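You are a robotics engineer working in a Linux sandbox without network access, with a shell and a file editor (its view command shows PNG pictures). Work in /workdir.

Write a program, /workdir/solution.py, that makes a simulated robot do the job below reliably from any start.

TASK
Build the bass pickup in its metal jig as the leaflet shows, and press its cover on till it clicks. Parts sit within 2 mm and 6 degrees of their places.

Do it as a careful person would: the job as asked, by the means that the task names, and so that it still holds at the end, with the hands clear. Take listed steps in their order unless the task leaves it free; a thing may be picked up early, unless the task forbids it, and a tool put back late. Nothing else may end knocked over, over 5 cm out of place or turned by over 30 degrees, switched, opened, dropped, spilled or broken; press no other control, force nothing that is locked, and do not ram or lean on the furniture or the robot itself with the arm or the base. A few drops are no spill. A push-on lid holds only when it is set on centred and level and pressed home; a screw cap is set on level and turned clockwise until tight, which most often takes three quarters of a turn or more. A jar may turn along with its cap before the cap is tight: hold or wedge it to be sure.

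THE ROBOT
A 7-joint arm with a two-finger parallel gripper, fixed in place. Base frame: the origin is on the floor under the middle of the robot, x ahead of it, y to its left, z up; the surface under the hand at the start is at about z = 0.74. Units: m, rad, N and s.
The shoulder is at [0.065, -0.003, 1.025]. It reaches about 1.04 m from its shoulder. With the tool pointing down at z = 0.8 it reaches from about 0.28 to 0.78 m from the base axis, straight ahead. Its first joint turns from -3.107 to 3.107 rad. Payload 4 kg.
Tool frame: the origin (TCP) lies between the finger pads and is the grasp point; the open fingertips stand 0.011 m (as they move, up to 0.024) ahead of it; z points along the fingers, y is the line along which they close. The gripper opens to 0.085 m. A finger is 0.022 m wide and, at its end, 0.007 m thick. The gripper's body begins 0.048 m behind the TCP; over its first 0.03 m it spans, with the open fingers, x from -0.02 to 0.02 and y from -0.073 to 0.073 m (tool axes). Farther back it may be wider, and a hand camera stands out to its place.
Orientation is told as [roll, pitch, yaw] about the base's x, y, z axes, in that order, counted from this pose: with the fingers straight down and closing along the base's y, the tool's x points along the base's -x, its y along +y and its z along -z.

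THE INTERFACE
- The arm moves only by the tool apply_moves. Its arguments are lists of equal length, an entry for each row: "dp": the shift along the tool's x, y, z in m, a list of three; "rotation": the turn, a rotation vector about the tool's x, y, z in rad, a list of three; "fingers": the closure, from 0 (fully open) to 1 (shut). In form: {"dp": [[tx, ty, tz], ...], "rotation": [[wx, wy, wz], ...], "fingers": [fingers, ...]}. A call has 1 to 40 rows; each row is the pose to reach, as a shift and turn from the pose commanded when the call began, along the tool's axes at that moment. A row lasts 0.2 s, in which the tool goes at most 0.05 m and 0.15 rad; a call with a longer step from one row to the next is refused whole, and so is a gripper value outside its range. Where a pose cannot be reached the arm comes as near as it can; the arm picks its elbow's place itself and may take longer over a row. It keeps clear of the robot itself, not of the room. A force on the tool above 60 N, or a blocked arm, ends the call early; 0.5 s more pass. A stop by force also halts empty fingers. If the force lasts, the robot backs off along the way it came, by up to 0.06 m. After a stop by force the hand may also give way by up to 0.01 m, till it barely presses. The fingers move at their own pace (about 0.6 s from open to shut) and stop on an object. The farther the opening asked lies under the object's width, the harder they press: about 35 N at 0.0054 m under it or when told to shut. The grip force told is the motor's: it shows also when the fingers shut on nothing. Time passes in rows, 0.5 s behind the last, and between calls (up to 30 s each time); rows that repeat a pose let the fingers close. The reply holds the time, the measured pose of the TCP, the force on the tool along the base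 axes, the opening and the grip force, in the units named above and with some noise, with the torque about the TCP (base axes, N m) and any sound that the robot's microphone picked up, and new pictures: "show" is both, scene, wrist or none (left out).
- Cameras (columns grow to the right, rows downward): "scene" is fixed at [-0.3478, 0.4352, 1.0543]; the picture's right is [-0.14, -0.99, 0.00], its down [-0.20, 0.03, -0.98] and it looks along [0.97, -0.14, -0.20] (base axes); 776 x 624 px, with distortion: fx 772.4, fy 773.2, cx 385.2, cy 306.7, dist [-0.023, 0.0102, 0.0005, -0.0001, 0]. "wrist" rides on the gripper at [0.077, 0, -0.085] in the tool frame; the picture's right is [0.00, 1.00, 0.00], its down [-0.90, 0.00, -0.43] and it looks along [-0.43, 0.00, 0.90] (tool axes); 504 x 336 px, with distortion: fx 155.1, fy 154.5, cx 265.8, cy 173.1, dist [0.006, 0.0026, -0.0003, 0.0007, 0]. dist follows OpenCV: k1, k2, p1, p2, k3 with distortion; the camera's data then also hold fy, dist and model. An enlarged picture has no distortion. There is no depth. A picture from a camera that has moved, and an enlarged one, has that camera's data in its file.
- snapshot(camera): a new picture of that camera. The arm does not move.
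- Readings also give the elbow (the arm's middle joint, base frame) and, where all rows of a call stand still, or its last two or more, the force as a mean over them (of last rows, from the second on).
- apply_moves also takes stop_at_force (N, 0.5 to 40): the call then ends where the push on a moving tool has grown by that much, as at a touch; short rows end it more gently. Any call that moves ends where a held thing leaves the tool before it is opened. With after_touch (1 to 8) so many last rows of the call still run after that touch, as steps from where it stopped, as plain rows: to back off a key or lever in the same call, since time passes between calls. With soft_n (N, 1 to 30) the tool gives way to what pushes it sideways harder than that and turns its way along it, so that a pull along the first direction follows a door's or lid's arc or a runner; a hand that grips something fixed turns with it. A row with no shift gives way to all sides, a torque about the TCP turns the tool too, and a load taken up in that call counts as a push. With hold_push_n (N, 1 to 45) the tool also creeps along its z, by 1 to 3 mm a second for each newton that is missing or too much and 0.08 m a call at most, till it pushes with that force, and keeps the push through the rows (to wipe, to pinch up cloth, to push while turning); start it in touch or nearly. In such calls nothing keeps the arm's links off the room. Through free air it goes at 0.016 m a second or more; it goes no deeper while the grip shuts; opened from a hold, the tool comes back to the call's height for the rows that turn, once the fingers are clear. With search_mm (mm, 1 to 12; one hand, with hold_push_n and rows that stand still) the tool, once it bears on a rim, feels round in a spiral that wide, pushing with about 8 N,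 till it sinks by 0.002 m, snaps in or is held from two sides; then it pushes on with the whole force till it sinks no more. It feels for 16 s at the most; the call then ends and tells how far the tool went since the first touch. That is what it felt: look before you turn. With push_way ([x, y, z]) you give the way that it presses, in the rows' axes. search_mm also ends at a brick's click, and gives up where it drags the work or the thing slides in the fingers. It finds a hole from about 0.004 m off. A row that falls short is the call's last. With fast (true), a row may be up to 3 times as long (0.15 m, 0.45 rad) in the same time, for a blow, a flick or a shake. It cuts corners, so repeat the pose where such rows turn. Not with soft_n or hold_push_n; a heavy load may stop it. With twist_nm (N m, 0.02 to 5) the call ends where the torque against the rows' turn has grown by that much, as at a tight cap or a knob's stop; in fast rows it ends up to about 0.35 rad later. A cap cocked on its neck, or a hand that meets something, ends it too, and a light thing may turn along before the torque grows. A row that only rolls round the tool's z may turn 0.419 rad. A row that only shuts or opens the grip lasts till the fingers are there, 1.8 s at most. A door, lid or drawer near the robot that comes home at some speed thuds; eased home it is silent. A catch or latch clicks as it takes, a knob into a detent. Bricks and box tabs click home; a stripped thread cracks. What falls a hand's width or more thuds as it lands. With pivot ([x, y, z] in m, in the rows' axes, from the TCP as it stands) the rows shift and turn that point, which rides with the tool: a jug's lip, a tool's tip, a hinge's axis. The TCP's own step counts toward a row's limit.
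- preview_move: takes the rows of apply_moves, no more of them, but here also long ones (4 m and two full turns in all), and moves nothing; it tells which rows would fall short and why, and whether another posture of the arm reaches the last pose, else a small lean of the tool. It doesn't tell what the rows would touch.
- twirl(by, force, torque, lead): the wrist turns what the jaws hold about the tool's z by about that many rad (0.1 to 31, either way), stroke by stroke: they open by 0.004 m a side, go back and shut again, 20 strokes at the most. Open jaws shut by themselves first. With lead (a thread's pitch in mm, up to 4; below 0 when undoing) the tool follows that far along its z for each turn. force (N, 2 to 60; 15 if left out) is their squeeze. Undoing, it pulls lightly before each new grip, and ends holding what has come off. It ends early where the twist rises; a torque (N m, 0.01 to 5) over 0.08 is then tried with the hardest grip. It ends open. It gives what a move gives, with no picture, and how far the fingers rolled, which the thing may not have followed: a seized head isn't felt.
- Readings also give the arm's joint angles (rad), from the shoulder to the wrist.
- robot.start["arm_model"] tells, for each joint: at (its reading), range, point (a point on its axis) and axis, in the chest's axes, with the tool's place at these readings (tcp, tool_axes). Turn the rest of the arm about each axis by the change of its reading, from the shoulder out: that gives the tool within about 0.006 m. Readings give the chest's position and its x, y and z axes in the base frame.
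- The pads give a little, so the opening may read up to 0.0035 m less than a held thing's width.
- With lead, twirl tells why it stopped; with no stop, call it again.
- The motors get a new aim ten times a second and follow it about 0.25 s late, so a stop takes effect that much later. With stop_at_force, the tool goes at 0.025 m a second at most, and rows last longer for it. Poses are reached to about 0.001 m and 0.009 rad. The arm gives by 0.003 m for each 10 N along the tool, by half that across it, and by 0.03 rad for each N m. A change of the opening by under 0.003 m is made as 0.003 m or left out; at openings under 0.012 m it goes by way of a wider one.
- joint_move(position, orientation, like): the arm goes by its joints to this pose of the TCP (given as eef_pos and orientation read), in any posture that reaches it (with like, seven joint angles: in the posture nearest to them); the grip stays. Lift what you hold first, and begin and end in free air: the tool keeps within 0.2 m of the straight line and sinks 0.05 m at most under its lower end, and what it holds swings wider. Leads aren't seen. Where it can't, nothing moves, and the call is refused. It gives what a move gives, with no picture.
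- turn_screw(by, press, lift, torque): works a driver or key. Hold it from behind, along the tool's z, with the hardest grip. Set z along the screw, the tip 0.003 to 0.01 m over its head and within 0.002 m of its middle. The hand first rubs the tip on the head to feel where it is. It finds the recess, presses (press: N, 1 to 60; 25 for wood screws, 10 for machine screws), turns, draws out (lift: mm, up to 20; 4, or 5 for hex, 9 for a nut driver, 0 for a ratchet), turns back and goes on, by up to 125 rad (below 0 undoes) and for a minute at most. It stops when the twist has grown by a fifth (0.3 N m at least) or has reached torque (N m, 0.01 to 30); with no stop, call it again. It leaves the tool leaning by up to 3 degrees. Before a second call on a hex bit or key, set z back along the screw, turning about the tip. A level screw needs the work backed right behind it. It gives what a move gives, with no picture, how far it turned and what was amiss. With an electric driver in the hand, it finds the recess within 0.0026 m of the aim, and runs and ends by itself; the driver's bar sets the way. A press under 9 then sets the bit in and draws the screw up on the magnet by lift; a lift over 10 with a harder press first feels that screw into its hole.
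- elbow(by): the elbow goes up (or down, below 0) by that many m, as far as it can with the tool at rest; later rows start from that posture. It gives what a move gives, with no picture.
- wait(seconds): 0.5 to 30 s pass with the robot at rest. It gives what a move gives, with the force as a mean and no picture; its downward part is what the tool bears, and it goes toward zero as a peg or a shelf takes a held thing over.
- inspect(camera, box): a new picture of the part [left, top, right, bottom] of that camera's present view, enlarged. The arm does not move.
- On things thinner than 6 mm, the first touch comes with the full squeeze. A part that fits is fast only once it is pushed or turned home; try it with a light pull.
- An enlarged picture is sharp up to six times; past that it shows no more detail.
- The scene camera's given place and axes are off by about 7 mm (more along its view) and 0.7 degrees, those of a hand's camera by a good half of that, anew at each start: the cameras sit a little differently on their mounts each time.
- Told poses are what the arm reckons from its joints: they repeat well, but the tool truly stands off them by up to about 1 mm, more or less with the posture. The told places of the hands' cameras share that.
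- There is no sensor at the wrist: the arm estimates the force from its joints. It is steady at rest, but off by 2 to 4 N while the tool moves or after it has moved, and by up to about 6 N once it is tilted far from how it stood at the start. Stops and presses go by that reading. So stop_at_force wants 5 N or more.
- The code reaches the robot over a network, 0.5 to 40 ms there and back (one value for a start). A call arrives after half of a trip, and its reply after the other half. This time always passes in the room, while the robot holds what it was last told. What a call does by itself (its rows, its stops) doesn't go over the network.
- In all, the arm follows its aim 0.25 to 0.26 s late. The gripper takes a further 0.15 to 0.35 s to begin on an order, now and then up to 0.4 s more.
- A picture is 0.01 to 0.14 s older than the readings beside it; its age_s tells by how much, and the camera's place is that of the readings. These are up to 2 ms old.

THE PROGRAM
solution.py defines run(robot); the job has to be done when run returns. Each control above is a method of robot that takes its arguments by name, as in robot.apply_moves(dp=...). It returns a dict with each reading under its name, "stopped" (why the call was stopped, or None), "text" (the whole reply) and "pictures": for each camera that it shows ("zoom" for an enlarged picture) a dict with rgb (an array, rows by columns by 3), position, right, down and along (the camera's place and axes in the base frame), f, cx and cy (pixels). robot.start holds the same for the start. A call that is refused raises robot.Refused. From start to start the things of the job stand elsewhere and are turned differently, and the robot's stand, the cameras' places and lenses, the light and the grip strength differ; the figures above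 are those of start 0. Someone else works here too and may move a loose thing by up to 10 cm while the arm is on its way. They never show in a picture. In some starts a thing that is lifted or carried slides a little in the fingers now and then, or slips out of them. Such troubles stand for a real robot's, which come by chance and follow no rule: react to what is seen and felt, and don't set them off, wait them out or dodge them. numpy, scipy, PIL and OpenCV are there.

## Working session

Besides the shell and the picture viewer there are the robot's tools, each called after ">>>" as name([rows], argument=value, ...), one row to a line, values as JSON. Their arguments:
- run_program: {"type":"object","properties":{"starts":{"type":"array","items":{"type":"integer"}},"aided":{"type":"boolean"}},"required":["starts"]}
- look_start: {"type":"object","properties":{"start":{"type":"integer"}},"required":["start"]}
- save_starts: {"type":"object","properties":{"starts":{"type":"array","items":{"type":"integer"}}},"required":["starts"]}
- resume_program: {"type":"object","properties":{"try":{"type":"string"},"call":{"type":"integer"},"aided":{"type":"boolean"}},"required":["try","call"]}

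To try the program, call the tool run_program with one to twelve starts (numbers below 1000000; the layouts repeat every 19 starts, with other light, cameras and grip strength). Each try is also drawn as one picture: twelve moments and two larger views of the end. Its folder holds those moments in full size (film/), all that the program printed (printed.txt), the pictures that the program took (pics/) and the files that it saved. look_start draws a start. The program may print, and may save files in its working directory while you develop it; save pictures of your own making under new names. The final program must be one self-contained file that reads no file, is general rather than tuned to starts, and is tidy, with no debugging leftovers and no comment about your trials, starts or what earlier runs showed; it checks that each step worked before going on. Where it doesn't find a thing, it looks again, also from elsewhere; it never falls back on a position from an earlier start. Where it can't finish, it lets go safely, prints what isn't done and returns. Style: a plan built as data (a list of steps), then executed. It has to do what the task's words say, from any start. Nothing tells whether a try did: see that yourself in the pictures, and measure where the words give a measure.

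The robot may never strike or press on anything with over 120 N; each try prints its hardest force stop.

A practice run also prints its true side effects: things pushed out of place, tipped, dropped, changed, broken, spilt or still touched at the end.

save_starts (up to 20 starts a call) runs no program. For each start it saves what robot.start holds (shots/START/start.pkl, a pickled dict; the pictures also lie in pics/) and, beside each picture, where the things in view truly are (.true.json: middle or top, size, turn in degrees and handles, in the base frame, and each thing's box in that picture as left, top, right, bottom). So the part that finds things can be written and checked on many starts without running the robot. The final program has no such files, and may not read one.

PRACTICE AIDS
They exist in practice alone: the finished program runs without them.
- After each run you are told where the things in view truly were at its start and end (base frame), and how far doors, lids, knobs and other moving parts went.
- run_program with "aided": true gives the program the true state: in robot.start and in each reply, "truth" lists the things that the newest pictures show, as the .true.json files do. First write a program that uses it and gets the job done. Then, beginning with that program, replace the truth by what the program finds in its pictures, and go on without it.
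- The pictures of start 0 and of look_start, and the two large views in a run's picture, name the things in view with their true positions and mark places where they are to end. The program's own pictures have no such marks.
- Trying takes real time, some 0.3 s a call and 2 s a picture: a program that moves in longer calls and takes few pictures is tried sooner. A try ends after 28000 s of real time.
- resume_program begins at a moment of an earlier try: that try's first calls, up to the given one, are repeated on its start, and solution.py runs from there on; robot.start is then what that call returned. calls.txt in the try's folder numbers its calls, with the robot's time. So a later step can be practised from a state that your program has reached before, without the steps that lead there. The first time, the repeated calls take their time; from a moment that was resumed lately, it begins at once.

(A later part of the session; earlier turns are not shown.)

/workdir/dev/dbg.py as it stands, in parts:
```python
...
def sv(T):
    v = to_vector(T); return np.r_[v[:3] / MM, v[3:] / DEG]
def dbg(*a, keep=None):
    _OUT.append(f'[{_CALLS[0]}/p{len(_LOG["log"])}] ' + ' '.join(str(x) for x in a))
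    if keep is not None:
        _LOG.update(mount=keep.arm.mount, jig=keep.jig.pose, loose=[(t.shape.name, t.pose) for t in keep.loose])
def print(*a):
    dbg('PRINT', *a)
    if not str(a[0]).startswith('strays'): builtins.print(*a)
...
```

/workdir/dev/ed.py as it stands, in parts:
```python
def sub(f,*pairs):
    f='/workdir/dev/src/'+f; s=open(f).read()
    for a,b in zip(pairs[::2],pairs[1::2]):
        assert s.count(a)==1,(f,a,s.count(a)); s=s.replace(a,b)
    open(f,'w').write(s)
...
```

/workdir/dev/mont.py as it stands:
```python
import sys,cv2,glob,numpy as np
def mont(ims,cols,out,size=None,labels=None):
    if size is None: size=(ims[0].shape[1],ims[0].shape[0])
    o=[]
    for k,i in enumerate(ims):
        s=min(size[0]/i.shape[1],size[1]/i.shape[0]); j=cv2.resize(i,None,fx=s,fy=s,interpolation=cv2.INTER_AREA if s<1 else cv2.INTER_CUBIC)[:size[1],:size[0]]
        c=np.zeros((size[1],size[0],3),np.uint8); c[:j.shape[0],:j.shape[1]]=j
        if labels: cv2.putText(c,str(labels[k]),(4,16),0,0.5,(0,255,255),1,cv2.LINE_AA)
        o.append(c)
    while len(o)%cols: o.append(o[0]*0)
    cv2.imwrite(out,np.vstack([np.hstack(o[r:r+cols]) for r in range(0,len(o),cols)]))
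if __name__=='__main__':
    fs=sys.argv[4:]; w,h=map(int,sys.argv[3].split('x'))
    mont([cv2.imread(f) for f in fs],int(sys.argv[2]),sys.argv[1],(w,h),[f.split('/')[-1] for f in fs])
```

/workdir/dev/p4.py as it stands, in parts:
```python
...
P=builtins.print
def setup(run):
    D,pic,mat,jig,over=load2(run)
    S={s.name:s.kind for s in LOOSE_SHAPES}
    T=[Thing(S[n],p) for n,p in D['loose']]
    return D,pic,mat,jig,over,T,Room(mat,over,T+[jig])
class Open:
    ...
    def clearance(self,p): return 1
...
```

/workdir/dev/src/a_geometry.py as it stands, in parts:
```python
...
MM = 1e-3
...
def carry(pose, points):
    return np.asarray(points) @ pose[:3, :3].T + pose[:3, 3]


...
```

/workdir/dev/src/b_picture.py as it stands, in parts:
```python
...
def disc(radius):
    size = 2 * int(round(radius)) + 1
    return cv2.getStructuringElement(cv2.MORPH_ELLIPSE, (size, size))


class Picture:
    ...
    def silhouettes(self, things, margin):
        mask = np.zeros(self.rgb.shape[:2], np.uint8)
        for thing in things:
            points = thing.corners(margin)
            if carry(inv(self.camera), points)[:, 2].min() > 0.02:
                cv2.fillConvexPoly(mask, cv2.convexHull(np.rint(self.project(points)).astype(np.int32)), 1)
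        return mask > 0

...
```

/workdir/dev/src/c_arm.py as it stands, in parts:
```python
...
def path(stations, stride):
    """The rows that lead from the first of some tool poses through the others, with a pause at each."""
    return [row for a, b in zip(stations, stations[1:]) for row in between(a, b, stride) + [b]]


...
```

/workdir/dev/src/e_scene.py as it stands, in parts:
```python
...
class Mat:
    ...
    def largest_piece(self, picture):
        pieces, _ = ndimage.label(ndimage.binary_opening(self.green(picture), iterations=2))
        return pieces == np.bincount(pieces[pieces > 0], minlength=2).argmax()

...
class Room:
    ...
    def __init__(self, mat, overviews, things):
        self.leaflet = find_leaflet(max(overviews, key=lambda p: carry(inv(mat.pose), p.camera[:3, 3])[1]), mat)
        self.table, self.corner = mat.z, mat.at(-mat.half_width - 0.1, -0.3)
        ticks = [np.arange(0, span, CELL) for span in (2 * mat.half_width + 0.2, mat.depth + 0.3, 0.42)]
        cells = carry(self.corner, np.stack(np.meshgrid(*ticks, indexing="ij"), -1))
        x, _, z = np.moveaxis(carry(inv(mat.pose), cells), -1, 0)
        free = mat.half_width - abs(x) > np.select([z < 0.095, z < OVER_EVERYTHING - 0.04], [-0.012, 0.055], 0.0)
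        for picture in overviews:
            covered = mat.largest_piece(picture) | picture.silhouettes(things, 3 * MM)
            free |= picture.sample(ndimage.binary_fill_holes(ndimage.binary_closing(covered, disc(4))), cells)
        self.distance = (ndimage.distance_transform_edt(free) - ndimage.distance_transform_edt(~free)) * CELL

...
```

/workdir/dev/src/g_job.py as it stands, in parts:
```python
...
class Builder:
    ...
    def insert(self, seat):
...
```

```bash
cd /workdir; ls dev; ls | head -50; cat dev/p7.py dev/p4.py dev/rp2.py dev/lg.sh dev/pics.py dev/dbg.py dev/x_chaos.py dev/ed.py
```

```text
build.sh
core0.py
dbg.py
e1.py
e2.py
e3.py
e4.py
ed.py
fits.pkl
lay.py
lg.sh
lib0.py
m1.py
m2.py
mont.py
off.py
p1.py
p2.py
p3.py
p4.py
p5.py
p6.py
p7.py
pics.py
q1.py
q2.pkl
q2.py
q3.py
q4.py
q5.py
r1.py
r2.py
r3.py
r4.py
r5.py
r6.py
rp.py
rp2.py
solution_015.py
src
src_015
src_020
src_v0
t1.py
t10.py
t11.py
t2.py
t3.py
t4.py
t5.py
t6.py
t6h.py
t7.py
t7b.py
t8.py
t9.py
t_ik.py
u1.py
u2.py
u3.py
u4.py
u5.py
x1.py
x2.py
x3.py
x4.py
x_chaos.py
x_collect.py
x_ik.py
dev
pics
runs
shots
solution.py
start0
v
from p4 import *
import collections
D,pic,mat,jig,over,T,room=setup(sys.argv[1]); b=next(t for t in T if t.shape is BASEPLATE); oth=[t for t in T+[jig] if t is not b]
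P(sv(inv(mat.pose)@b.pose)); around=skins(oth); around=around[norm(around-b.pose[:3,3],axis=1)<.2]; R=[]; C=collections.Counter()
for cost,hold,turn,fingers,spare in ways_to_grasp(b.shape):
    part=Thing(b.shape,b.pose@turn); tool=part.pose@hold.pose@fingers
    if not(reachable(tool,ROLL_LIMIT-.15) and reachable(rise(.056)@tool,ROLL_LIMIT-.15)): C['reach']+=1; continue
    f=fingertip_height(part,hold,tool,spare,around,room.table)
    if not f: C['tips',hold.width]+=1; continue
    tool=rise(f[1])@tool; h=carry(tool,hand_points(hold.width+spare)); C['room']+=1
    cl=[min(room.clearance(h+[0,0,z]) for z in (0,.026,.052)),box_distance(LEAFLET_CARD,carry(inv(room.leaflet),h)),room.clearance(forearm(tool)[None,:3,3])-ELBOW_RADIUS]
    hm=carry(inv(mat.pose),h); k=np.argmin([room.clearance(p[None]) for p in h[::7]])*7
    R.append((min(cl),cl,hold.width,cost,slant(tool)/DEG,hm[k],hm[:,0].min()))
P(C)
for r in sorted(R,key=lambda r:-r[0])[:5]: P(np.array(r[1])*1e3,r[2],round(r[3],1),round(r[4]),r[5]*1e3,round(r[6]*1e3))
for y in (.1,.25,.36): P(y,[int(1e3*max([x for x in np.arange(.2,.45,.002) if room.clearance(carry(mat.pose,[(-x,y,z)]))>0])) for z in (.01,.04,.07,.09,.11,.13,.16,.2,.25,.3)])
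from rp2 import *
import builtins
P=builtins.print
def setup(run):
    D,pic,mat,jig,over=load2(run)
    S={s.name:s.kind for s in LOOSE_SHAPES}
    T=[Thing(S[n],p) for n,p in D['loose']]
    return D,pic,mat,jig,over,T,Room(mat,over,T+[jig])
class Open:
    table=.74
    def clearance(self,p): return 1
def show(t,g,mat):
    if not g: return 'NONE'
    return f'c{g.cost:.1f} sl{slant(g.tool)/DEG:.0f} yaw{posture(g.tool)[5]/DEG:.0f} w{g.width/MM:.0f}+{(g.opening-g.width)/MM:.0f} reach{norm(wrist_centre(g.tool)-SHOULDER):.3f} sq{int(g.square)}'
if __name__=='__main__':
  for run in sys.argv[1:]:
    D,pic,mat,jig,over,T,room=setup(run)
    P('==',run,'hw',round(mat.half_width,3),'depth',round(mat.depth,3))
    if run=='015_start0':
        b=next(t for t in T if t.shape is BASEPLATE); b.pose=frame((.454,.690,.74),(0,0,-163*DEG))
    for t in T:
        if not t.shape.holds: continue
        oth=[o for o in T+[jig] if o is not t]
        g=best_grasp(t,oth,room,-45*DEG,[])
        if not g or g.cost>5:
            g2=best_grasp(t,oth,Open(),-45*DEG,[])
            P(' ',t.shape.name[:4],carry(inv(mat.pose),t.pose[:3,3])[:2].round(3)*1000,'r',round(norm(t.pose[:2,3]),3),show(t,g,mat),'| open:',show(t,g2,mat))
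from rp import *
import solution
def load2(run):
    D=pickle.load(open(f'runs/{run}/log.pkl','rb')); a=FakeArm(); a.mount=D['mount']
    F=sorted(glob.glob(f'runs/{run}/pics/*_zoom.png'),key=lambda f:int(f.split('/')[-1].split('_')[0]))
    def pic(n):
        l=D['log'][n-1]; a.pose,a.opening=l['tool'],l['opening']; p=Picture({**l,'rgb':cv2.imread(F[n-1])[...,::-1].copy()},a); p.call=l['call']; return p
    over=[pic(i+1) for i,l in enumerate(D['log'][:16]) if l['tag']=='over']
    jig=Thing(JIG,D['jig']); return D,pic,Mat(over,jig.pose[2,3]),jig,over
def truth_at(D,call):
    tr=next((tr for c,tr in D['truth'] if c>call),[]); T=[]
    for t in (tr['things'] if isinstance(tr,dict) else tr):
        for n,S in NAMES.items():
            if n in t['name']: T.append(Thing(S,frame((*t['centre'][:2],t['foot_top_z'][0]),(0,0,(t['yaw']+90*(S is BLOCK))*DEG))))
    return T
#!/bin/bash
# key events of a run
grep "CHAOS\|retrieve\|PRINT T\|PRINT N\|cand.*True\|aside\|Error\|real time\|look.*None${2:+\\|$2}" /workdir/runs/$1/dbg.txt | sed -E 's/Trying to set in//; s/(\.[0-9])[0-9]/\1/g; s/  +/ /g; s/\[ /[/g' | cut -c1-${W:-120}
import sys,glob
sys.path.insert(0,'/workdir/dev')
from mont import *
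# usage: pics.py run:n,n,... [cols]
ims=[];lab=[]
for a in sys.argv[1:]:
    run,ns=a.split(':'); F=sorted(glob.glob(f'/workdir/runs/{run}/pics/*_zoom.png'),key=lambda f:int(f.split('/')[-1].split('_')[0]))
    for n in ns.split(','):
        ims.append(cv2.imread(F[int(n)-1])); lab.append(f'{run} p{n}')
mont(ims,min(len(ims),3 if len(ims)<=9 else 4),'/workdir/v/a.png',(504,336) if len(ims)<=9 else (420,280),lab)


# ---- development harness
import pickle, traceback, builtins, time as _time
np.set_printoptions(precision=2, suppress=True, linewidth=200)
_LOG = dict(log=[], states=[], truth=[]); _OUT = []; _CALLS = [0]
def sv(T):
    v = to_vector(T); return np.r_[v[:3] / MM, v[3:] / DEG]
def dbg(*a, keep=None):
    _OUT.append(f'[{_CALLS[0]}/p{len(_LOG["log"])}] ' + ' '.join(str(x) for x in a))
    if keep is not None:
        _LOG.update(mount=keep.arm.mount, jig=keep.jig.pose, loose=[(t.shape.name, t.pose) for t in keep.loose])
def print(*a):
    dbg('PRINT', *a)
    if not str(a[0]).startswith('strays'): builtins.print(*a)
_look = Arm.look
def _logged_look(self, points=None):
    p = _look(self, points); _CALLS[0] += 1
    _LOG['log'].append(dict(tag='over' if points is None else 'zoom', tool=p.tool, opening=p.opening, f=p.f, cx=p.centre[0] + .5, cy=p.centre[1] + .5, call=_CALLS[0]))
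    _LOG.setdefault('m0', self.mount); _LOG['mount'] = self.mount
    return p
Arm.look = _logged_look
_take = Arm.take_readings
def _logged_take(self, reply):
    _take(self, reply); _CALLS[0] += hasattr(self, 'aim')
    if reply.get('stopped') or 'heard' in reply or 'short' in reply['text']: dbg('   !', reply.get('stopped'), reply.get('heard'), reply['text'][:300].split('time:')[0].replace('\n', ' | '))
    if 'truth' in reply: _LOG['truth'].append((_CALLS[0], reply['truth']))
Arm.take_readings = _logged_take
_run = run
def run(robot):
    t0 = _time.time()
    try: _run(robot)
    except Exception: dbg(traceback.format_exc()); builtins.print(traceback.format_exc()[-400:])
    finally:
        dbg('real time', round(_time.time() - t0), 'cpu', round(_time.process_time()))
        open('dbg.txt', 'w').write('\n'.join(_OUT) + '\n'); pickle.dump(_LOG, open('log.pkl', 'wb'))

# ---- practice only: lets parts go on purpose while they are carried
_go = Builder.go; _ST = dict(rng=None, done={})
def _chaos_go(self, *stations, **options):
    arm = self.arm
    if self.held and not options and self.seat:
        if _ST['rng'] is None: _ST['rng'] = np.random.default_rng(int(abs(self.jig.pose[0, 3]) * 1e8))
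        rng = _ST['rng']; rows = path([arm.aim, *stations], 0.025)
        to_jig = apart(rows[-1] @ self.held.grip, self.jig.pose) < 0.04
        if self.seat.name not in _ST['done'] and to_jig and 3 < len(rows) < 40:
            _ST['done'][self.seat.name] = 1
            if rng.random() < (_CHAOS[0] if self.held.shape is POLE else _CHAOS[1]):
                near = [i for i, r in enumerate(rows) if apart(r @ self.held.grip, self.jig.pose) < 0.12]
                k = int(rng.choice(near if rng.random() < _CHAOS[2] else range(len(rows)))); k = max(0, k - 2)
                rows = (rows + [rows[-1]] * 4)[:k + 4]
                moves = np.array([to_vector(inv(arm.aim) @ r) for r in rows]); w = 1 - min(.085, self.held.width + .008) / .085
                arm.take_readings(arm.robot.apply_moves(dp=moves[:, :3].tolist(), rotation=moves[:, 3:].tolist(), fingers=[1] * k + [w] * 4))
                arm.aim = arm.pose; arm.stopped = 'left the tool'; arm.asked = 0
                dbg('CHAOS', self.seat.name, sv(inv(self.jig.pose) @ self.in_hand().pose)); self.mind_grip()
    _go(self, *stations, **options)
Builder.go = _chaos_go
_CHAOS = (0.2, 0.85, 0.7)
def sub(f,*pairs):
    f='/workdir/dev/src/'+f; s=open(f).read()
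    for a,b in zip(pairs[::2],pairs[1::2]):
        assert s.count(a)==1,(f,a,s.count(a)); s=s.replace(a,b)
    open(f,'w').write(s)
def cut(f,a,b,new):
    f='/workdir/dev/src/'+f; s=open(f).read(); assert s.count(a)==1,(f,a,s.count(a)); i=s.index(a); j=s.index(b,i+1) if b else len(s)
    open(f,'w').write(s[:i]+new+s[j:])
```

```bash
cd /workdir; python3 -c "import solution" ; cat > dev/v1.py <<'E'
from p4 import *
sys.path.insert(0,'/workdir/dev')
from mont import *
D,pic,mat,jig,over,T,room=setup(sys.argv[1])
ims=[]
for p in over:
    covered = mat.largest_piece(p) | p.silhouettes(T+[jig], 3 * MM)
    m=ndimage.binary_fill_holes(ndimage.binary_closing(covered, disc(4)))
    im=p.rgb[...,::-1].copy(); im[m^ndimage.binary_erosion(m)]=(0,0,255); ims.append(im)
    P(sv(inv(mat.pose)@p.camera)[:3])
mont(ims,3,'/workdir/v/a.png',(504,336),[str(i) for i in range(len(ims))])
P(mat.half_width,mat.depth)
for z in (.1,.13,.16,.19,.22,.25,.28):
    P(z,''.join('%4d'%int(1e3*max([0]+[x for x in np.arange(.1,.45,.002) if all(room.clearance(carry(mat.pose,[(-xx,y,z)]))>0 for xx in (x,x-.01,x-.02,x-.03,x-.05))])) for y in np.arange(.2,.45,.02)))
E
python3 dev/v1.py 023_start13
```

```text
[168.61 -55.84 390.36]
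[  5.19 209.55 389.68]
[  8.44 227.24 389.45]
[ -1.81  71.6  389.72]
[-347.88  177.12  392.6 ]
[ -1.4  321.36 390.57]
[297.7  187.55 390.94]
0.3428529157858798 0.7759332921864088
0.1  344 344 344 344 334 334 344 344 344 344 344 344 344
0.13  344 344 344 344 334 334 344 344 344 344 344 344 344
0.16  344 344 344 344 334 344 344 344 344 344 334 334 344
0.19  344 344 344 334 344 344 334 334 334 334 344 344 344
0.22  344 344 344 344 334 334 284 284 284 344 344 344 284
0.25  344 344 344 284 284 284 284 344 344 344 284 284 284
0.28  344 344 344 344 344 344 344 344 334 334 334 334 334
```

View /workdir/v/a.png

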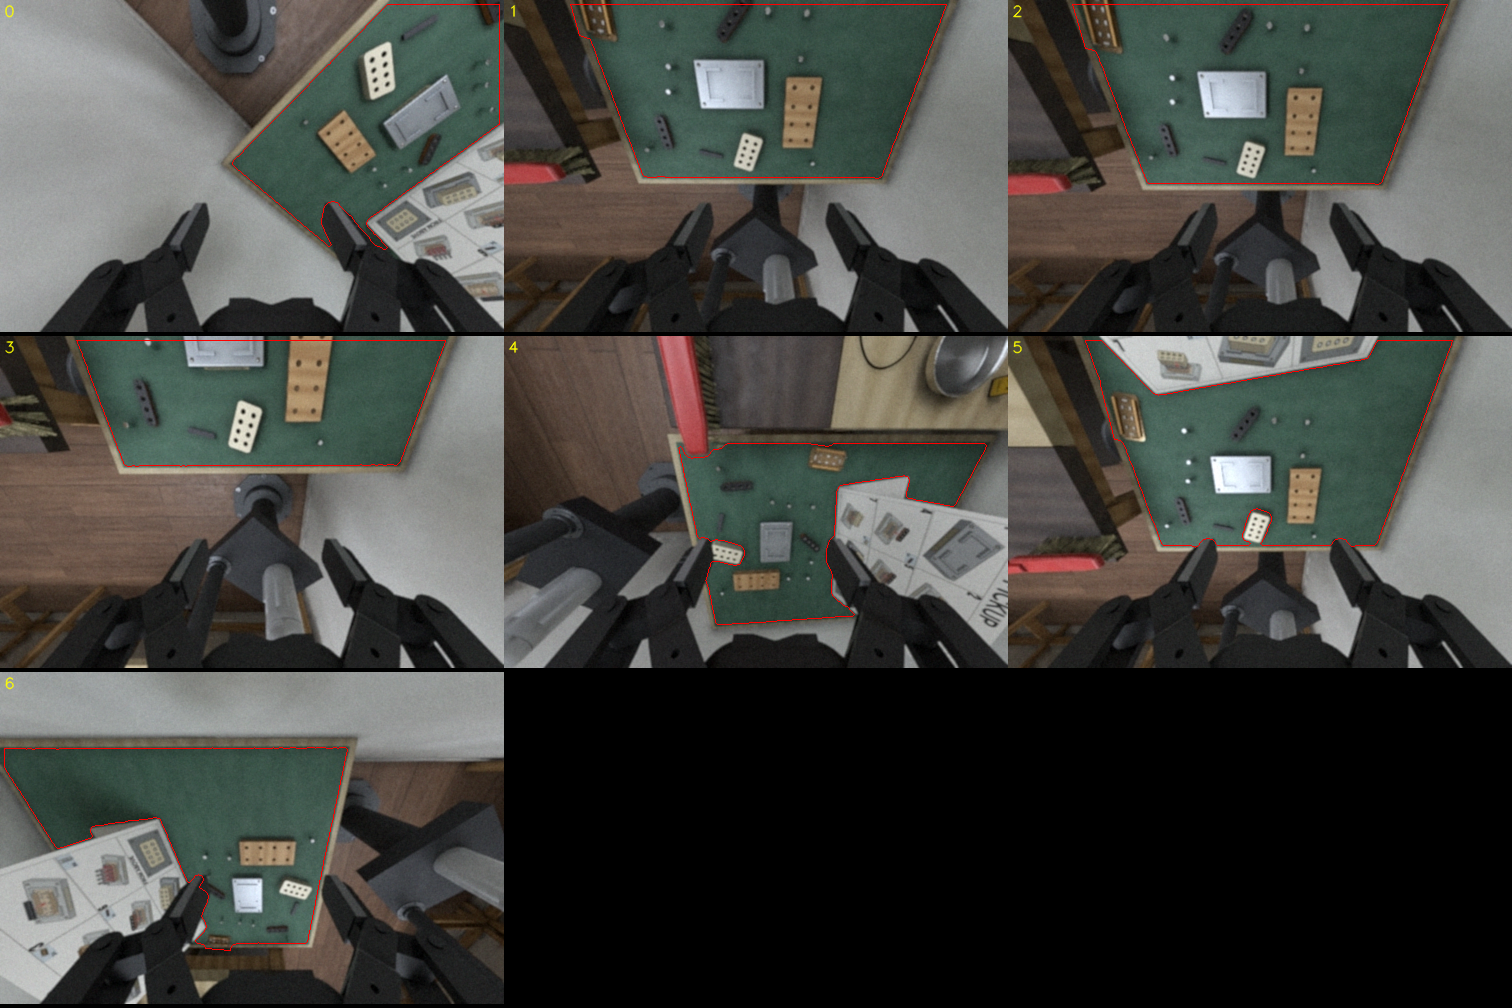

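```bash
cd /workdir; python3 - <<'E'
import sys; sys.path.insert(0,'dev')
from ed import *
sub('e_scene.py',"""        self.distance = (ndimage""","""        free = np.logical_or.accumulate(free) & np.logical_or.accumulate(free[::-1])[::-1]    # nothing floats
        self.distance = (ndimage""")
E
dev/build.sh; python3 dev/p7.py 023_start13; dev/lg.sh 023_start4 | tail -22; echo; dev/lg.sh 023_start14 | tail -40
```

```text
[-305.19  356.1     0.98   -0.     -0.     81.92]
Counter({'reach': 8268, 'room': 1582, ('tips', 0.0045000000000000005): 828, ('tips', 0.0252): 566, ('tips', 0.0438): 456})
[  6.6   11.64 183.51] 0.0045000000000000005 21.7 22 [-223.6   439.    119.37] -339
[  6.6   24.98 183.51] 0.0045000000000000005 21.7 22 [-330.    342.38   94.13] -339
[  5.45  11.64 183.51] 0.0045000000000000005 19.7 22 [-223.6   439.    119.37] -340
[  5.45  21.85 183.51] 0.0045000000000000005 19.7 22 [-328.09  338.25  107.28] -340
[  4.92  13.05 182.95] 0.0045000000000000005 17.6 18 [-227.67  431.56  107.94] -341
0.1 [354, 354, 354, 354, 324, 324, 324, 324, 284, 334]
0.25 [354, 354, 354, 354, 344, 344, 344, 344, 344, 344]
0.36 [354, 354, 354, 354, 344, 344, 344, 344, 344, 334]
[491/p117] retrieve cover [500.0 253.2 739.9 0. 0. 44.7] None
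[499/p120] cand 0.02 0.3 0.4 [429.5 402.3 750.1 6.7 17.9 133.5] True
[499/p120] retrieve cover [433.4 405.1 739.8 0. 0. -45.1] [429.5 402.3 750.1 6.7 17.9 133.5]
[510/p129] PRINT the cover: no cover is where the hand can take it.
[519/p132] retrieve cover [500.3 253.7 740.2 0. 0. 44.7] None
[525/p135] cand 0.02 0.4 0.3 [427.7 400.3 755.9 9.0 23.3 133.3] True
[525/p135] retrieve cover [433.4 405.1 739.8 0. 0. -45.1] [427.7 400.3 755.9 9.0 23.3 133.3]
[536/p144] PRINT the cover: no cover is where the hand can take it.
[544/p147] retrieve cover [500.5 253.8 740.1 -0. 0. 44.8] None
[552/p150] cand 0.02 0.3 0.3 [438.4 410.3 757.2 -11.2 -22.2 131.8] True
[552/p150] retrieve cover [433.4 405.1 739.8 0. 0. -45.1] [438.4 410.3 757.2 -11.2 -22.2 131.8]
[563/p159] PRINT the cover: no cover is where the hand can take it.
[572/p162] retrieve cover [500.3 253.2 740.0 0. 0. 44.7] None
[578/p165] cand 0.02 0.3 0.3 [429.2 399.0 754.9 2.7 26.2 132.6] True
[578/p165] retrieve cover [433.4 405.1 739.8 0. 0. -45.1] [429.2 399.0 754.9 2.7 26.2 132.6]
[589/p174] PRINT the cover: no cover is where the hand can take it.
[596/p177] retrieve cover [500.6 253.6 740.2 0. 0. 44.7] None
[602/p180] cand 0.02 0.4 0.3 [427.4 400.1 756.2 9.4 24.1 133.1] True
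[602/p180] retrieve cover [433.4 405.1 739.8 0. 0. -45.1] [427.4 400.1 756.2 9.4 24.1 133.1]
[613/p189] PRINT the cover: no cover is where the hand can take it.
[614/p189] PRINT Not done: set in the cover; press the cover till it clicks; take the hand away.
[614/p189] real time 1996 cpu 526

[154/p61] aside [281.1 328.5 739.7 0. 0. 134.9] 2.1 [-0.6 -0.3 5.6]
[181/p66] CHAOS the ferrite bar [22.7 89.2 53.1 -0.0 -0.1 -80.4]
[181/p66] PRINT the ferrite bar: the ferrite bar left the fingers.
[189/p69] retrieve ferrite bar [441.9 523.3 792.8 -0.1 -0.0 -125.4] None
[199/p70] aside [493.3 427.4 739.7 0. 0. 134.9] 2.0 [-1.9 -2.2 4.6]
[210/p71] PRINT the ferrite bar: the ferrite bar left the fingers.
[220/p74] retrieve ferrite bar [390.7 465.8 792.1 0.1 0.1 -45.2] None
[263/p83] PRINT the front bobbin: there is no clear way for the hand.
[274/p84] aside [267.0 568.9 739.7 -0. -0. -135.0] 1.2 [0. -1.6 2.6]
[285/p85] CHAOS the front bobbin [-9.1 -9.9 52.1 0.1 0.1 -6.1]
[285/p85] PRINT the front bobbin: the bobbin left the fingers.
[294/p88] cand 0.02 0.4 0.7 [323.3 504.3 766.1 -20.0 5.4 117.8] True
[294/p88] retrieve bobbin [349.3 475.7 791.8 0.1 0.0 -51.1] [323.3 504.3 766.1 -20.0 5.4 117.8]
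[363/p100] CHAOS pole 3 of the rear bobbin [-9.4 12.0 51.6 -0. 0.2 0.1]
[363/p100] PRINT pole 3 of the rear bobbin: the pole piece left the fingers.
[369/p101] PRINT pole 3 of the rear bobbin: pole 3 of the rear bobbin is not in its seat.
[377/p104] retrieve pole piece [364.5 491.3 760.7 -0. -0. -44.7] None
[472/p121] aside [267.0 370.9 739.7 -0. -0. -90.0] 1.4 [-0.1 -1.7 3.2]
[506/p126] aside [323.6 342.6 739.7 -0. -0. -90.0] 1.4 [0.4 -1.2 2.9]
[521/p127] aside [295.3 427.4 739.7 0. 0. 89.9] 1.1 [2.3 -2.1 3.8]
[554/p132] CHAOS the cover [-0.1 0.2 51.7 -0.1 -0.4 0.1]
[554/p132] PRINT the cover: the cover left the fingers.
[555/p132] PRINT the cover: the arm fell short of its aim (it was not stopped).
[557/p133] PRINT the cover: the cover is not in its seat.
[559/p133] PRINT the cover: the arm fell short of its aim (stopped in row 3: the held thing left the tool; the commanded
[572/p142] PRINT the cover: no cover is where the hand can take it.
[579/p145] retrieve cover [430.4 325.0 739.6 -0. 0. 44.9] None
[585/p148] cand 0.02 0.5 0.7 [381.0 453.0 775.3 7.9 -30.4 149.0] True
[585/p148] retrieve cover [362.8 476.3 739.7 0. 0. -44.9] [381.0 453.0 775.3 7.9 -30.4 149.0]
[596/p157] PRINT the cover: no cover is where the hand can take it.
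[604/p160] retrieve cover [430.2 324.8 739.3 0. 0. 44.9] None
[610/p163] cand 0.02 0.5 0.7 [381.2 453.0 775.3 7.9 -30.4 149.1] True
[610/p163] retrieve cover [362.8 476.3 739.7 0. 0. -44.9] [381.2 453.0 775.3 7.9 -30.4 149.1]
[621/p172] PRINT the cover: no cover is where the hand can take it.
[629/p175] retrieve cover [430.1 324.9 739.6 0. 0. 44.9] None
[637/p178] cand 0.02 0.4 0.7 [381.3 452.9 775.0 7.9 -30.4 149.0] True
[637/p178] retrieve cover [362.8 476.3 739.7 0. 0. -44.9] [381.3 452.9 775.0 7.9 -30.4 149.0]
[648/p187] PRINT the cover: no cover is where the hand can take it.
[649/p187] PRINT Not done: set in the cover; press the cover till it clicks; take the hand away.
[649/p187] real time 2349 cpu 812
```

```bash
cd /workdir; python3 dev/pics.py 023_start4:118,119,120 023_start14:133,146,147,148 023_start14:131,132; grep -n "\[55[2-9]/\|\[56[0-3]/" runs/023_start14/dbg.txt | cut -c1-260; grep -n "CHAOS the cover" -A12 runs/023_start4/dbg.txt | cut -c1-170
```

```text
592:[552/p132] shut 49.1 [ 0.6 -0.7  0.8] [ 0.    0.63 -0.9   0.17 -0.11  0.15]
593:[553/p132] travel [0.01 0.01 0.01 0.01 0.01]
594:[554/p132] CHAOS the cover [-0.16  0.23 51.72 -0.17 -0.4   0.18]
595:[554/p132] PRINT Trying to set in the cover: the cover left the fingers.
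596:[555/p132] PRINT Trying to set in the cover: the arm fell short of its aim (it was not stopped).
597:[557/p133] guide [-0.21  0.2  -0.02  0.   -0.   -0.03] 0.59
598:[557/p133] seated [-0.16 -0.18 -1.56  1.12  0.15 -0.1 ] 0.29
599:[557/p133] PRINT Trying to set in the cover: the cover is not in its seat.
600:[558/p133] travel [0.02 0.02 0.02 0.02 0.02]
601:[559/p133]    ! stopped in row 3: the held thing left the tool; the commanded pose is now the measured one None 
602:[559/p133] PRINT Trying to set in the cover: the arm fell short of its aim (stopped in row 3: the held thing left the tool; the commanded pose is now the measured one).
603:[560/p133] travel [0.02 0.02 0.02 0.02 0.02]
370:[462/p101] CHAOS the cover [-0.36  0.08 52.28  0.11 -0.   -0.03]
371-[462/p101] PRINT Trying to set in the cover: the cover left the fingers.
372-[464/p102] guide [-0.25 -0.01  0.01  0.   -0.   -0.04] 0.7
373-[464/p102] seated [-0.07  0.45 -2.85  1.58  0.69 -0.81] 0.27
374-[464/p102] PRINT Trying to set in the cover: the cover is not in its seat.
375-[465/p102] travel [0.02 0.02 0.02 0.02 0.02]
376-[468/p103] travel [0.02 0.02 0.02 0.02 0.02]
377-[470/p104] travel [0.02 0.02 0.02 0.02 0.02]
378-[472/p105]   cand 0.022 0.35 0.52 [430.41 402.33 748.61   7.69  13.09 134.53] True
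379-[472/p105] retrieve cover [433.43 405.15 762.36   0.     0.   -45.17] [430.41 402.33 748.61   7.69  13.09 134.53]
380-[472/p105] travel [0.02 0.02 0.02 0.02 0.02]
381-[476/p108] travel [0.02 0.02 0.02 0.02 0.02]
382-[483/p114] PRINT Trying to set in the cover: no cover is where the hand can take it.
```

View /workdir/v/a.png

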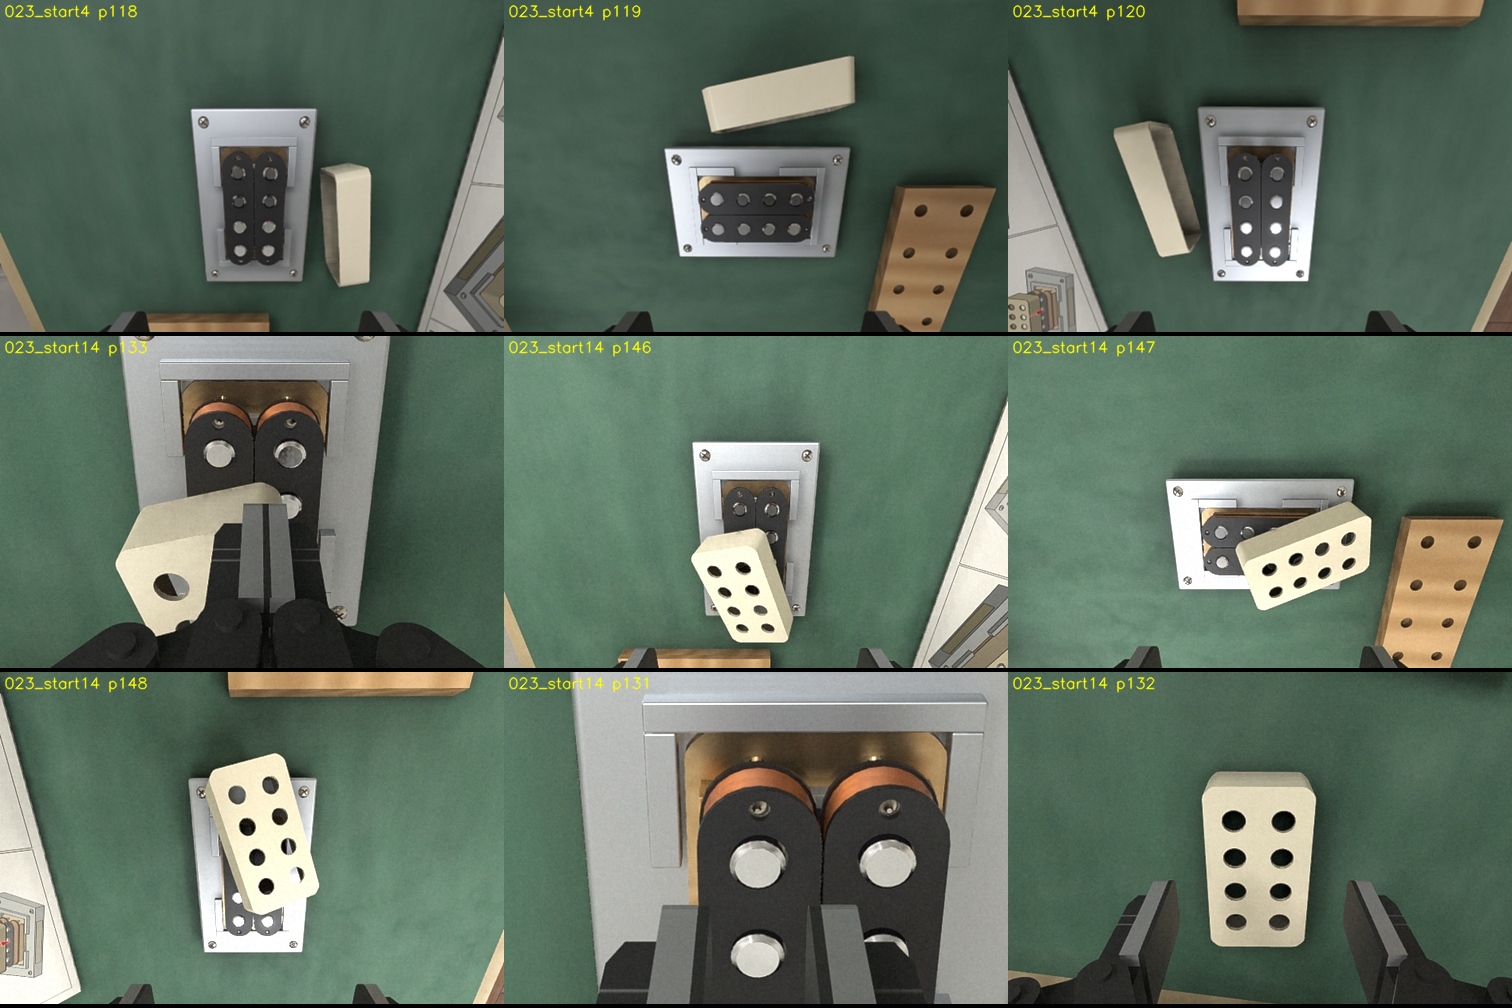

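```bash
cd /workdir; python3 - <<'E'
import glob,re
for f in sorted(glob.glob('runs/02[0-3]_*/dbg.txt')):
    L=open(f).read().split('\n'); last=None
    for i,l in enumerate(L):
        if 'cand' in l and l.endswith('True'):
            nxt=[x for x in L[i+1:i+12]]
            name=nxt[0].split('retrieve ')[-1].split(' [')[0]
            out=next((x for x in nxt[1:] if 'shut' in x or 'PRINT' in x or 'look' in x),'-')
            s=' '.join(l.split()[2:5])+' z'+l.split('[')[-1].split()[2][:5]+' '+name[:6]+' -> '+re.sub(r'.*?\] ','',out,1).replace('PRINT Trying to set in','')[:12 if 'shut' in out else 50]
            if s[-25:]!=last: print(f[5:16],s)
            last=s[-25:]
E
```

```text
021_start10 0.012 0.41 0.79 z752.3 bobbin -> shut 21.6 [1
021_start3/ 0.0095 0.43 0.49 z762.7 pole p -> shut 22.3 [ 
021_start3/ 0.0095 0.48 0.59 z757.0 pole p -> shut 0.0 [ 1
021_start3/ 0.0095 0.43 0.45 z753.4 pole p -> shut 0.0 [-1
021_start3/ 0.0095 0.53 0.56 z756.8 pole p -> shut 0.0 [ 1
021_start4/ 0.012 0.4 0.51 z771.3 bobbin ->  the rear bobbin: there is no clear way for the ha
021_start9/ 0.022 0.51 0.59 z781.5 pole p -> shut 9.2 [-0
021_start9/ 0.022 0.58 0.62 z755.1 pole p -> shut 9.2 [-0
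021_start9/ 0.0095 0.47 0.39 z756.6 pole p -> look pole piece [498.14 528.35 739.69  -0.     0. 
021_start9/ 0.022 0.39 0.86 z757.2 cover -> shut 49.1 [-
023_start12 0.0107 0.26 0.25 z764.6 ferrit -> shut 0.0 [-0
023_start12 0.008 0.42 0.56 z765.8 ferrit -> shut 0.0 [-1
023_start12 0.008 0.46 0.71 z762.6 ferrit -> shut 0.0 [-2
023_start12 0.008 0.47 0.72 z763.2 ferrit -> shut 0.0 [-1
023_start12 0.008 0.43 0.75 z763.2 ferrit -> shut 0.0 [-0
023_start12 0.008 0.43 0.67 z764.7 ferrit -> look bobbin [261.48 390.34 740.26   0.     0.   11
023_start13 0.022 0.21 0.17 z765.1 basepl -> shut 0.0 [0.
023_start13 0.022 0.23 0.26 z756.0 basepl -> shut 5.9 [ 2
023_start13 0.022 0.23 0.25 z755.6 basepl -> shut 0.0 [0.
023_start13 0.022 0.23 0.22 z761.7 basepl -> shut 0.0 [0.
023_start13 0.022 0.28 0.25 z761.7 basepl -> shut 0.0 [-0
023_start13 0.022 0.29 0.25 z761.7 basepl -> shut 0.0 [ 0
023_start13 0.022 0.29 0.27 z762.2 basepl -> shut 0.0 [ 0
023_start13 0.022 0.22 0.27 z755. basepl -> shut 0.0 [ 0
023_start14 0.022 0.43 0.34 z761.1 basepl -> shut 0.0 [ 0
023_start14 0.022 0.32 0.26 z762.4 basepl -> shut 0.0 [-0
023_start14 0.022 0.32 0.25 z766.0 basepl -> shut 0.0 [ 0
023_start14 0.022 0.33 0.29 z761.9 basepl -> look baseplate [318.38 416.83 740.48  -0.    -0.  
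023_start14 0.022 0.31 0.31 z762.4 basepl -> look baseplate [310.73 413.27 739.44  -0.    -0.  
023_start14 0.012 0.43 0.73 z766.1 bobbin -> shut 21.6 [ 
023_start14 0.022 0.5 0.73 z775.3 cover ->  the cover: no cover is where the hand can take it
023_start4/ 0.022 0.26 0.19 z774.1 basepl -> shut 0.0 [-2
023_start4/ 0.012 0.44 0.64 z768.5 bobbin -> shut 21.2 [-
023_start4/ 0.012 0.52 0.68 z768.7 bobbin -> shut 22.3 [-
023_start4/ 0.0095 0.41 0.52 z758.6 pole p -> shut 22.9 [0
023_start4/ 0.022 0.35 0.52 z748.6 cover ->  the cover: no cover is where the hand can take it
023_start6/ 0.022 0.53 0.69 z763.1 basepl -> shut 43.2 [-
023_start6/ 0.008 0.42 0.71 z761.6 ferrit -> shut 10.8 [0
023_start6/ 0.022 0.31 0.36 z761.3 cover -> shut 42.8 [3
023_start6/ 0.022 0.34 0.45 z753.5 cover -> look cover [385.56 155.46 740.73   0.     0.   117<stdin>:9: DeprecationWarning: 'count' is passed as positional argument
```

```bash
cd /workdir; grep -n "ferrite\|pick\|shut\|guide\|lower\|felt\|seated\|cand.*True\|off " runs/023_start12/dbg.txt | sed -n '1,75p' | sed -E 's/(\.[0-9])[0-9]/\1/g; s/  +/ /g; s/\[ /[/g; s/Trying to set in//' | cut -d: -f2- | cut -c1-110
```

```text
[48/p25] pick [0. 18.0 33.8 0. 179.0 18.8] cost 14.5 open 16 slant 12
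[54/p25] shut 4.9 [-1.1 -0.9 -0.2] [0.0 -0.2 -0.2 -0.0 0.1 0.0]
[63/p26] pick [0. 0. 26.1 0. 180. 0. ] cost 1.5 open 56 slant 0
[67/p26] shut 43.3 [-1.1 -1.6 -1.3] [-0.2 -0.0 0.2 -0.2 0.2 -0.0]
[71/p27] guide [-0.4 -0.0 -0.0 0. -0. 0.0] 0.5
[71/p27] seated [0.5 -0.7 1.7 0.7 1.7 -0.6] 0.3
[71/p27] ===== set in the ferrite bar
[74/p28] look ferrite bar [364.7 333.3 740.2 0. 0. 120.6] [-0.6 0.5]
[74/p28] pick [-0. -0. 27.5 0. -180. -0. ] cost 0.1 open 23 slant 0
[78/p28] shut 11.0 [0.4 -0.7 -2.7] [0.1 0.0 0.3 0. -0.2 0.2]
[81/p29] guide [0.8 -0.1 0.0 0. 0. 0.1] 0.3
[81/p29] off [-0.6 0.5 31.3 -0.0 -0. -0.3]
[83/p30] guide [-0.5 0.0 -0. -0. 0. -0.1] 0.3
[83/p30] off [1.3 -0.5 6.1 0.1 0.0 -0.1]
[85/p31] guide [1.8 -0.0 0.0 0. 0. 0.0] 0.4
[85/p31] off [-2.2 0.5 5.9 -0.0 -0.0 -0.2]
[87/p32] guide [0.1 -0.2 0.0 -0. 0. 0.2] 0.3
[87/p32] off [1.8 0.6 6.2 -0.0 0.1 -0.3]
[89/p32] lower 2.0 short 3.9 [-0.0 0.8] [-0.9 -1.3 4.3] None
[90/p32] felt [4.8 1.8 3.3 0.2 -0.8 1.0] [-3.2 2.1 7. ] None
[92/p32] PRINT  the ferrite bar: the arm fell short of its aim (it was not stopped).
[106/p41] PRINT  the ferrite bar: no ferrite bar is where the hand can take it.
[115/p44] retrieve ferrite bar [603.2 198.0 740.3 0. -0. 86.9] None
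[121/p47] cand 0.007 0.2 0.2 [510.6 398.3 764.6 -2.7 6.5 49.6] True
[121/p47] retrieve ferrite bar [535.3 288.4 740.3 0. 0. 44.7] [510.6 398.3 764.6 -2.7 6.5 49.6]
[121/p47] pick [9.7 0.1 23.1 106.6 -106.6 -34.6] cost 9.8 open 71 slant 25
[126/p47] shut 0.0 [-0.5 -1. -1.4] [-0.4 -0.1 0.2 0.1 -0.2 -0.2]
[127/p47] PRINT  the ferrite bar: the fingers did not close on the ferrite bar.
[136/p50] cand 0.08 0.4 0.5 [473.2 436.7 765.8 1.7 -0.6 135.1] True
[136/p50] retrieve ferrite bar [510.6 398.3 764.6 -2.7 6.5 49.6] [473.2 436.7 765.8 1.7 -0.6 135.1]
[136/p50] pick [-0.0 0. 28.5 0. -180. -0. ] cost 3.9 open 23 slant 1
[140/p50] shut 0.0 [-1.3 1.1 2.6] [0.4 0.5 -1.3 -0.1 -0.1 0.1]
[141/p50] PRINT  the ferrite bar: the fingers did not close on the ferrite bar.
[149/p53] cand 0.08 0.4 0.7 [473.6 436.2 762.6 -4.8 2.0 134.1] True
[149/p53] retrieve ferrite bar [473.2 436.7 765.8 1.7 -0.6 135.1] [473.6 436.2 762.6 -4.8 2.0 134.1]
[149/p53] pick [18.8 -0. 30.4 -0. -180. -0. ] cost 13.9 open 23 slant 4
[153/p53] shut 0.0 [-2.5 0.4 1.2] [0.6 0.4 -1.6 -0.1 -0.1 0.1 ]
[154/p53] PRINT  the ferrite bar: the fingers did not close on the ferrite bar.
[162/p56] cand 0.08 0.4 0.7 [474.0 436.6 763.2 -5.6 2.2 134.2] True
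[162/p56] retrieve ferrite bar [473.6 436.2 762.6 -4.8 2.0 134.1] [474.0 436.6 763.2 -5.6 2.2 134.2]
[162/p56] pick [-8.6 0.0 31.7 -0. -172. -0. ] cost 10.2 open 23 slant 3
[166/p56] shut 0.0 [-1.3 0.8 1. ] [-0.3 0.4 -2.4 -0.0 -0.0 -0.3 ]
[167/p56] PRINT  the ferrite bar: the fingers did not close on the ferrite bar.
[175/p59] cand 0.08 0.4 0.7 [473.6 436.9 763.2 -5.4 2.2 135.5] True
[175/p59] retrieve ferrite bar [474.0 436.6 763.2 -5.6 2.2 134.2] [473.6 436.9 763.2 -5.4 2.2 135.5]
[175/p59] pick [-8.6 -0. 31.7 0. -172. -0. ] cost 16.3 open 23 slant 3
[179/p59] shut 0.0 [-0.1 -0.4 3.4] [0.2 -1.1 -2.9 0.3 0.2 -0.0]
[180/p59] PRINT  the ferrite bar: the fingers did not close on the ferrite bar.
[190/p62] cand 0.08 0.4 0.6 [472.4 435.5 764.7 0.0 -0.1 141.3] True
[190/p62] retrieve ferrite bar [473.6 436.9 763.2 -5.4 2.2 135.5] [472.4 435.5 764.7 0.0 -0.1 141.3]
[196/p65] cand 0.08 0.4 0.7 [472.4 435.7 765.3 -0.8 0.2 141.4] True
[196/p65] retrieve ferrite bar [468.9 440.4 740.0 0. 0. -45.2 ] [472.4 435.7 765.3 -0.8 0.2 141.4]
[198/p66] pick [0. 0. 30.2 0. 180. -0. ] cost 1.4 open 33 slant 0
[202/p66] shut 21.3 [-2.6 -0.1 -0.8] [-0.3 0.0 0.1 0.2 0.3 -0.0]
[222/p76] look ferrite bar [609.5 242.5 740.0 0. -0. -2.7] None
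[229/p79] retrieve ferrite bar [609.5 242.5 740.0 0. -0. -2.7] None
[240/p88] PRINT  the ferrite bar: no ferrite bar is where the hand can take it.
[241/p88] PRINT Not done: set in the ferrite bar; set in the rear bobbin; set in the front bobbin; set in pole
```

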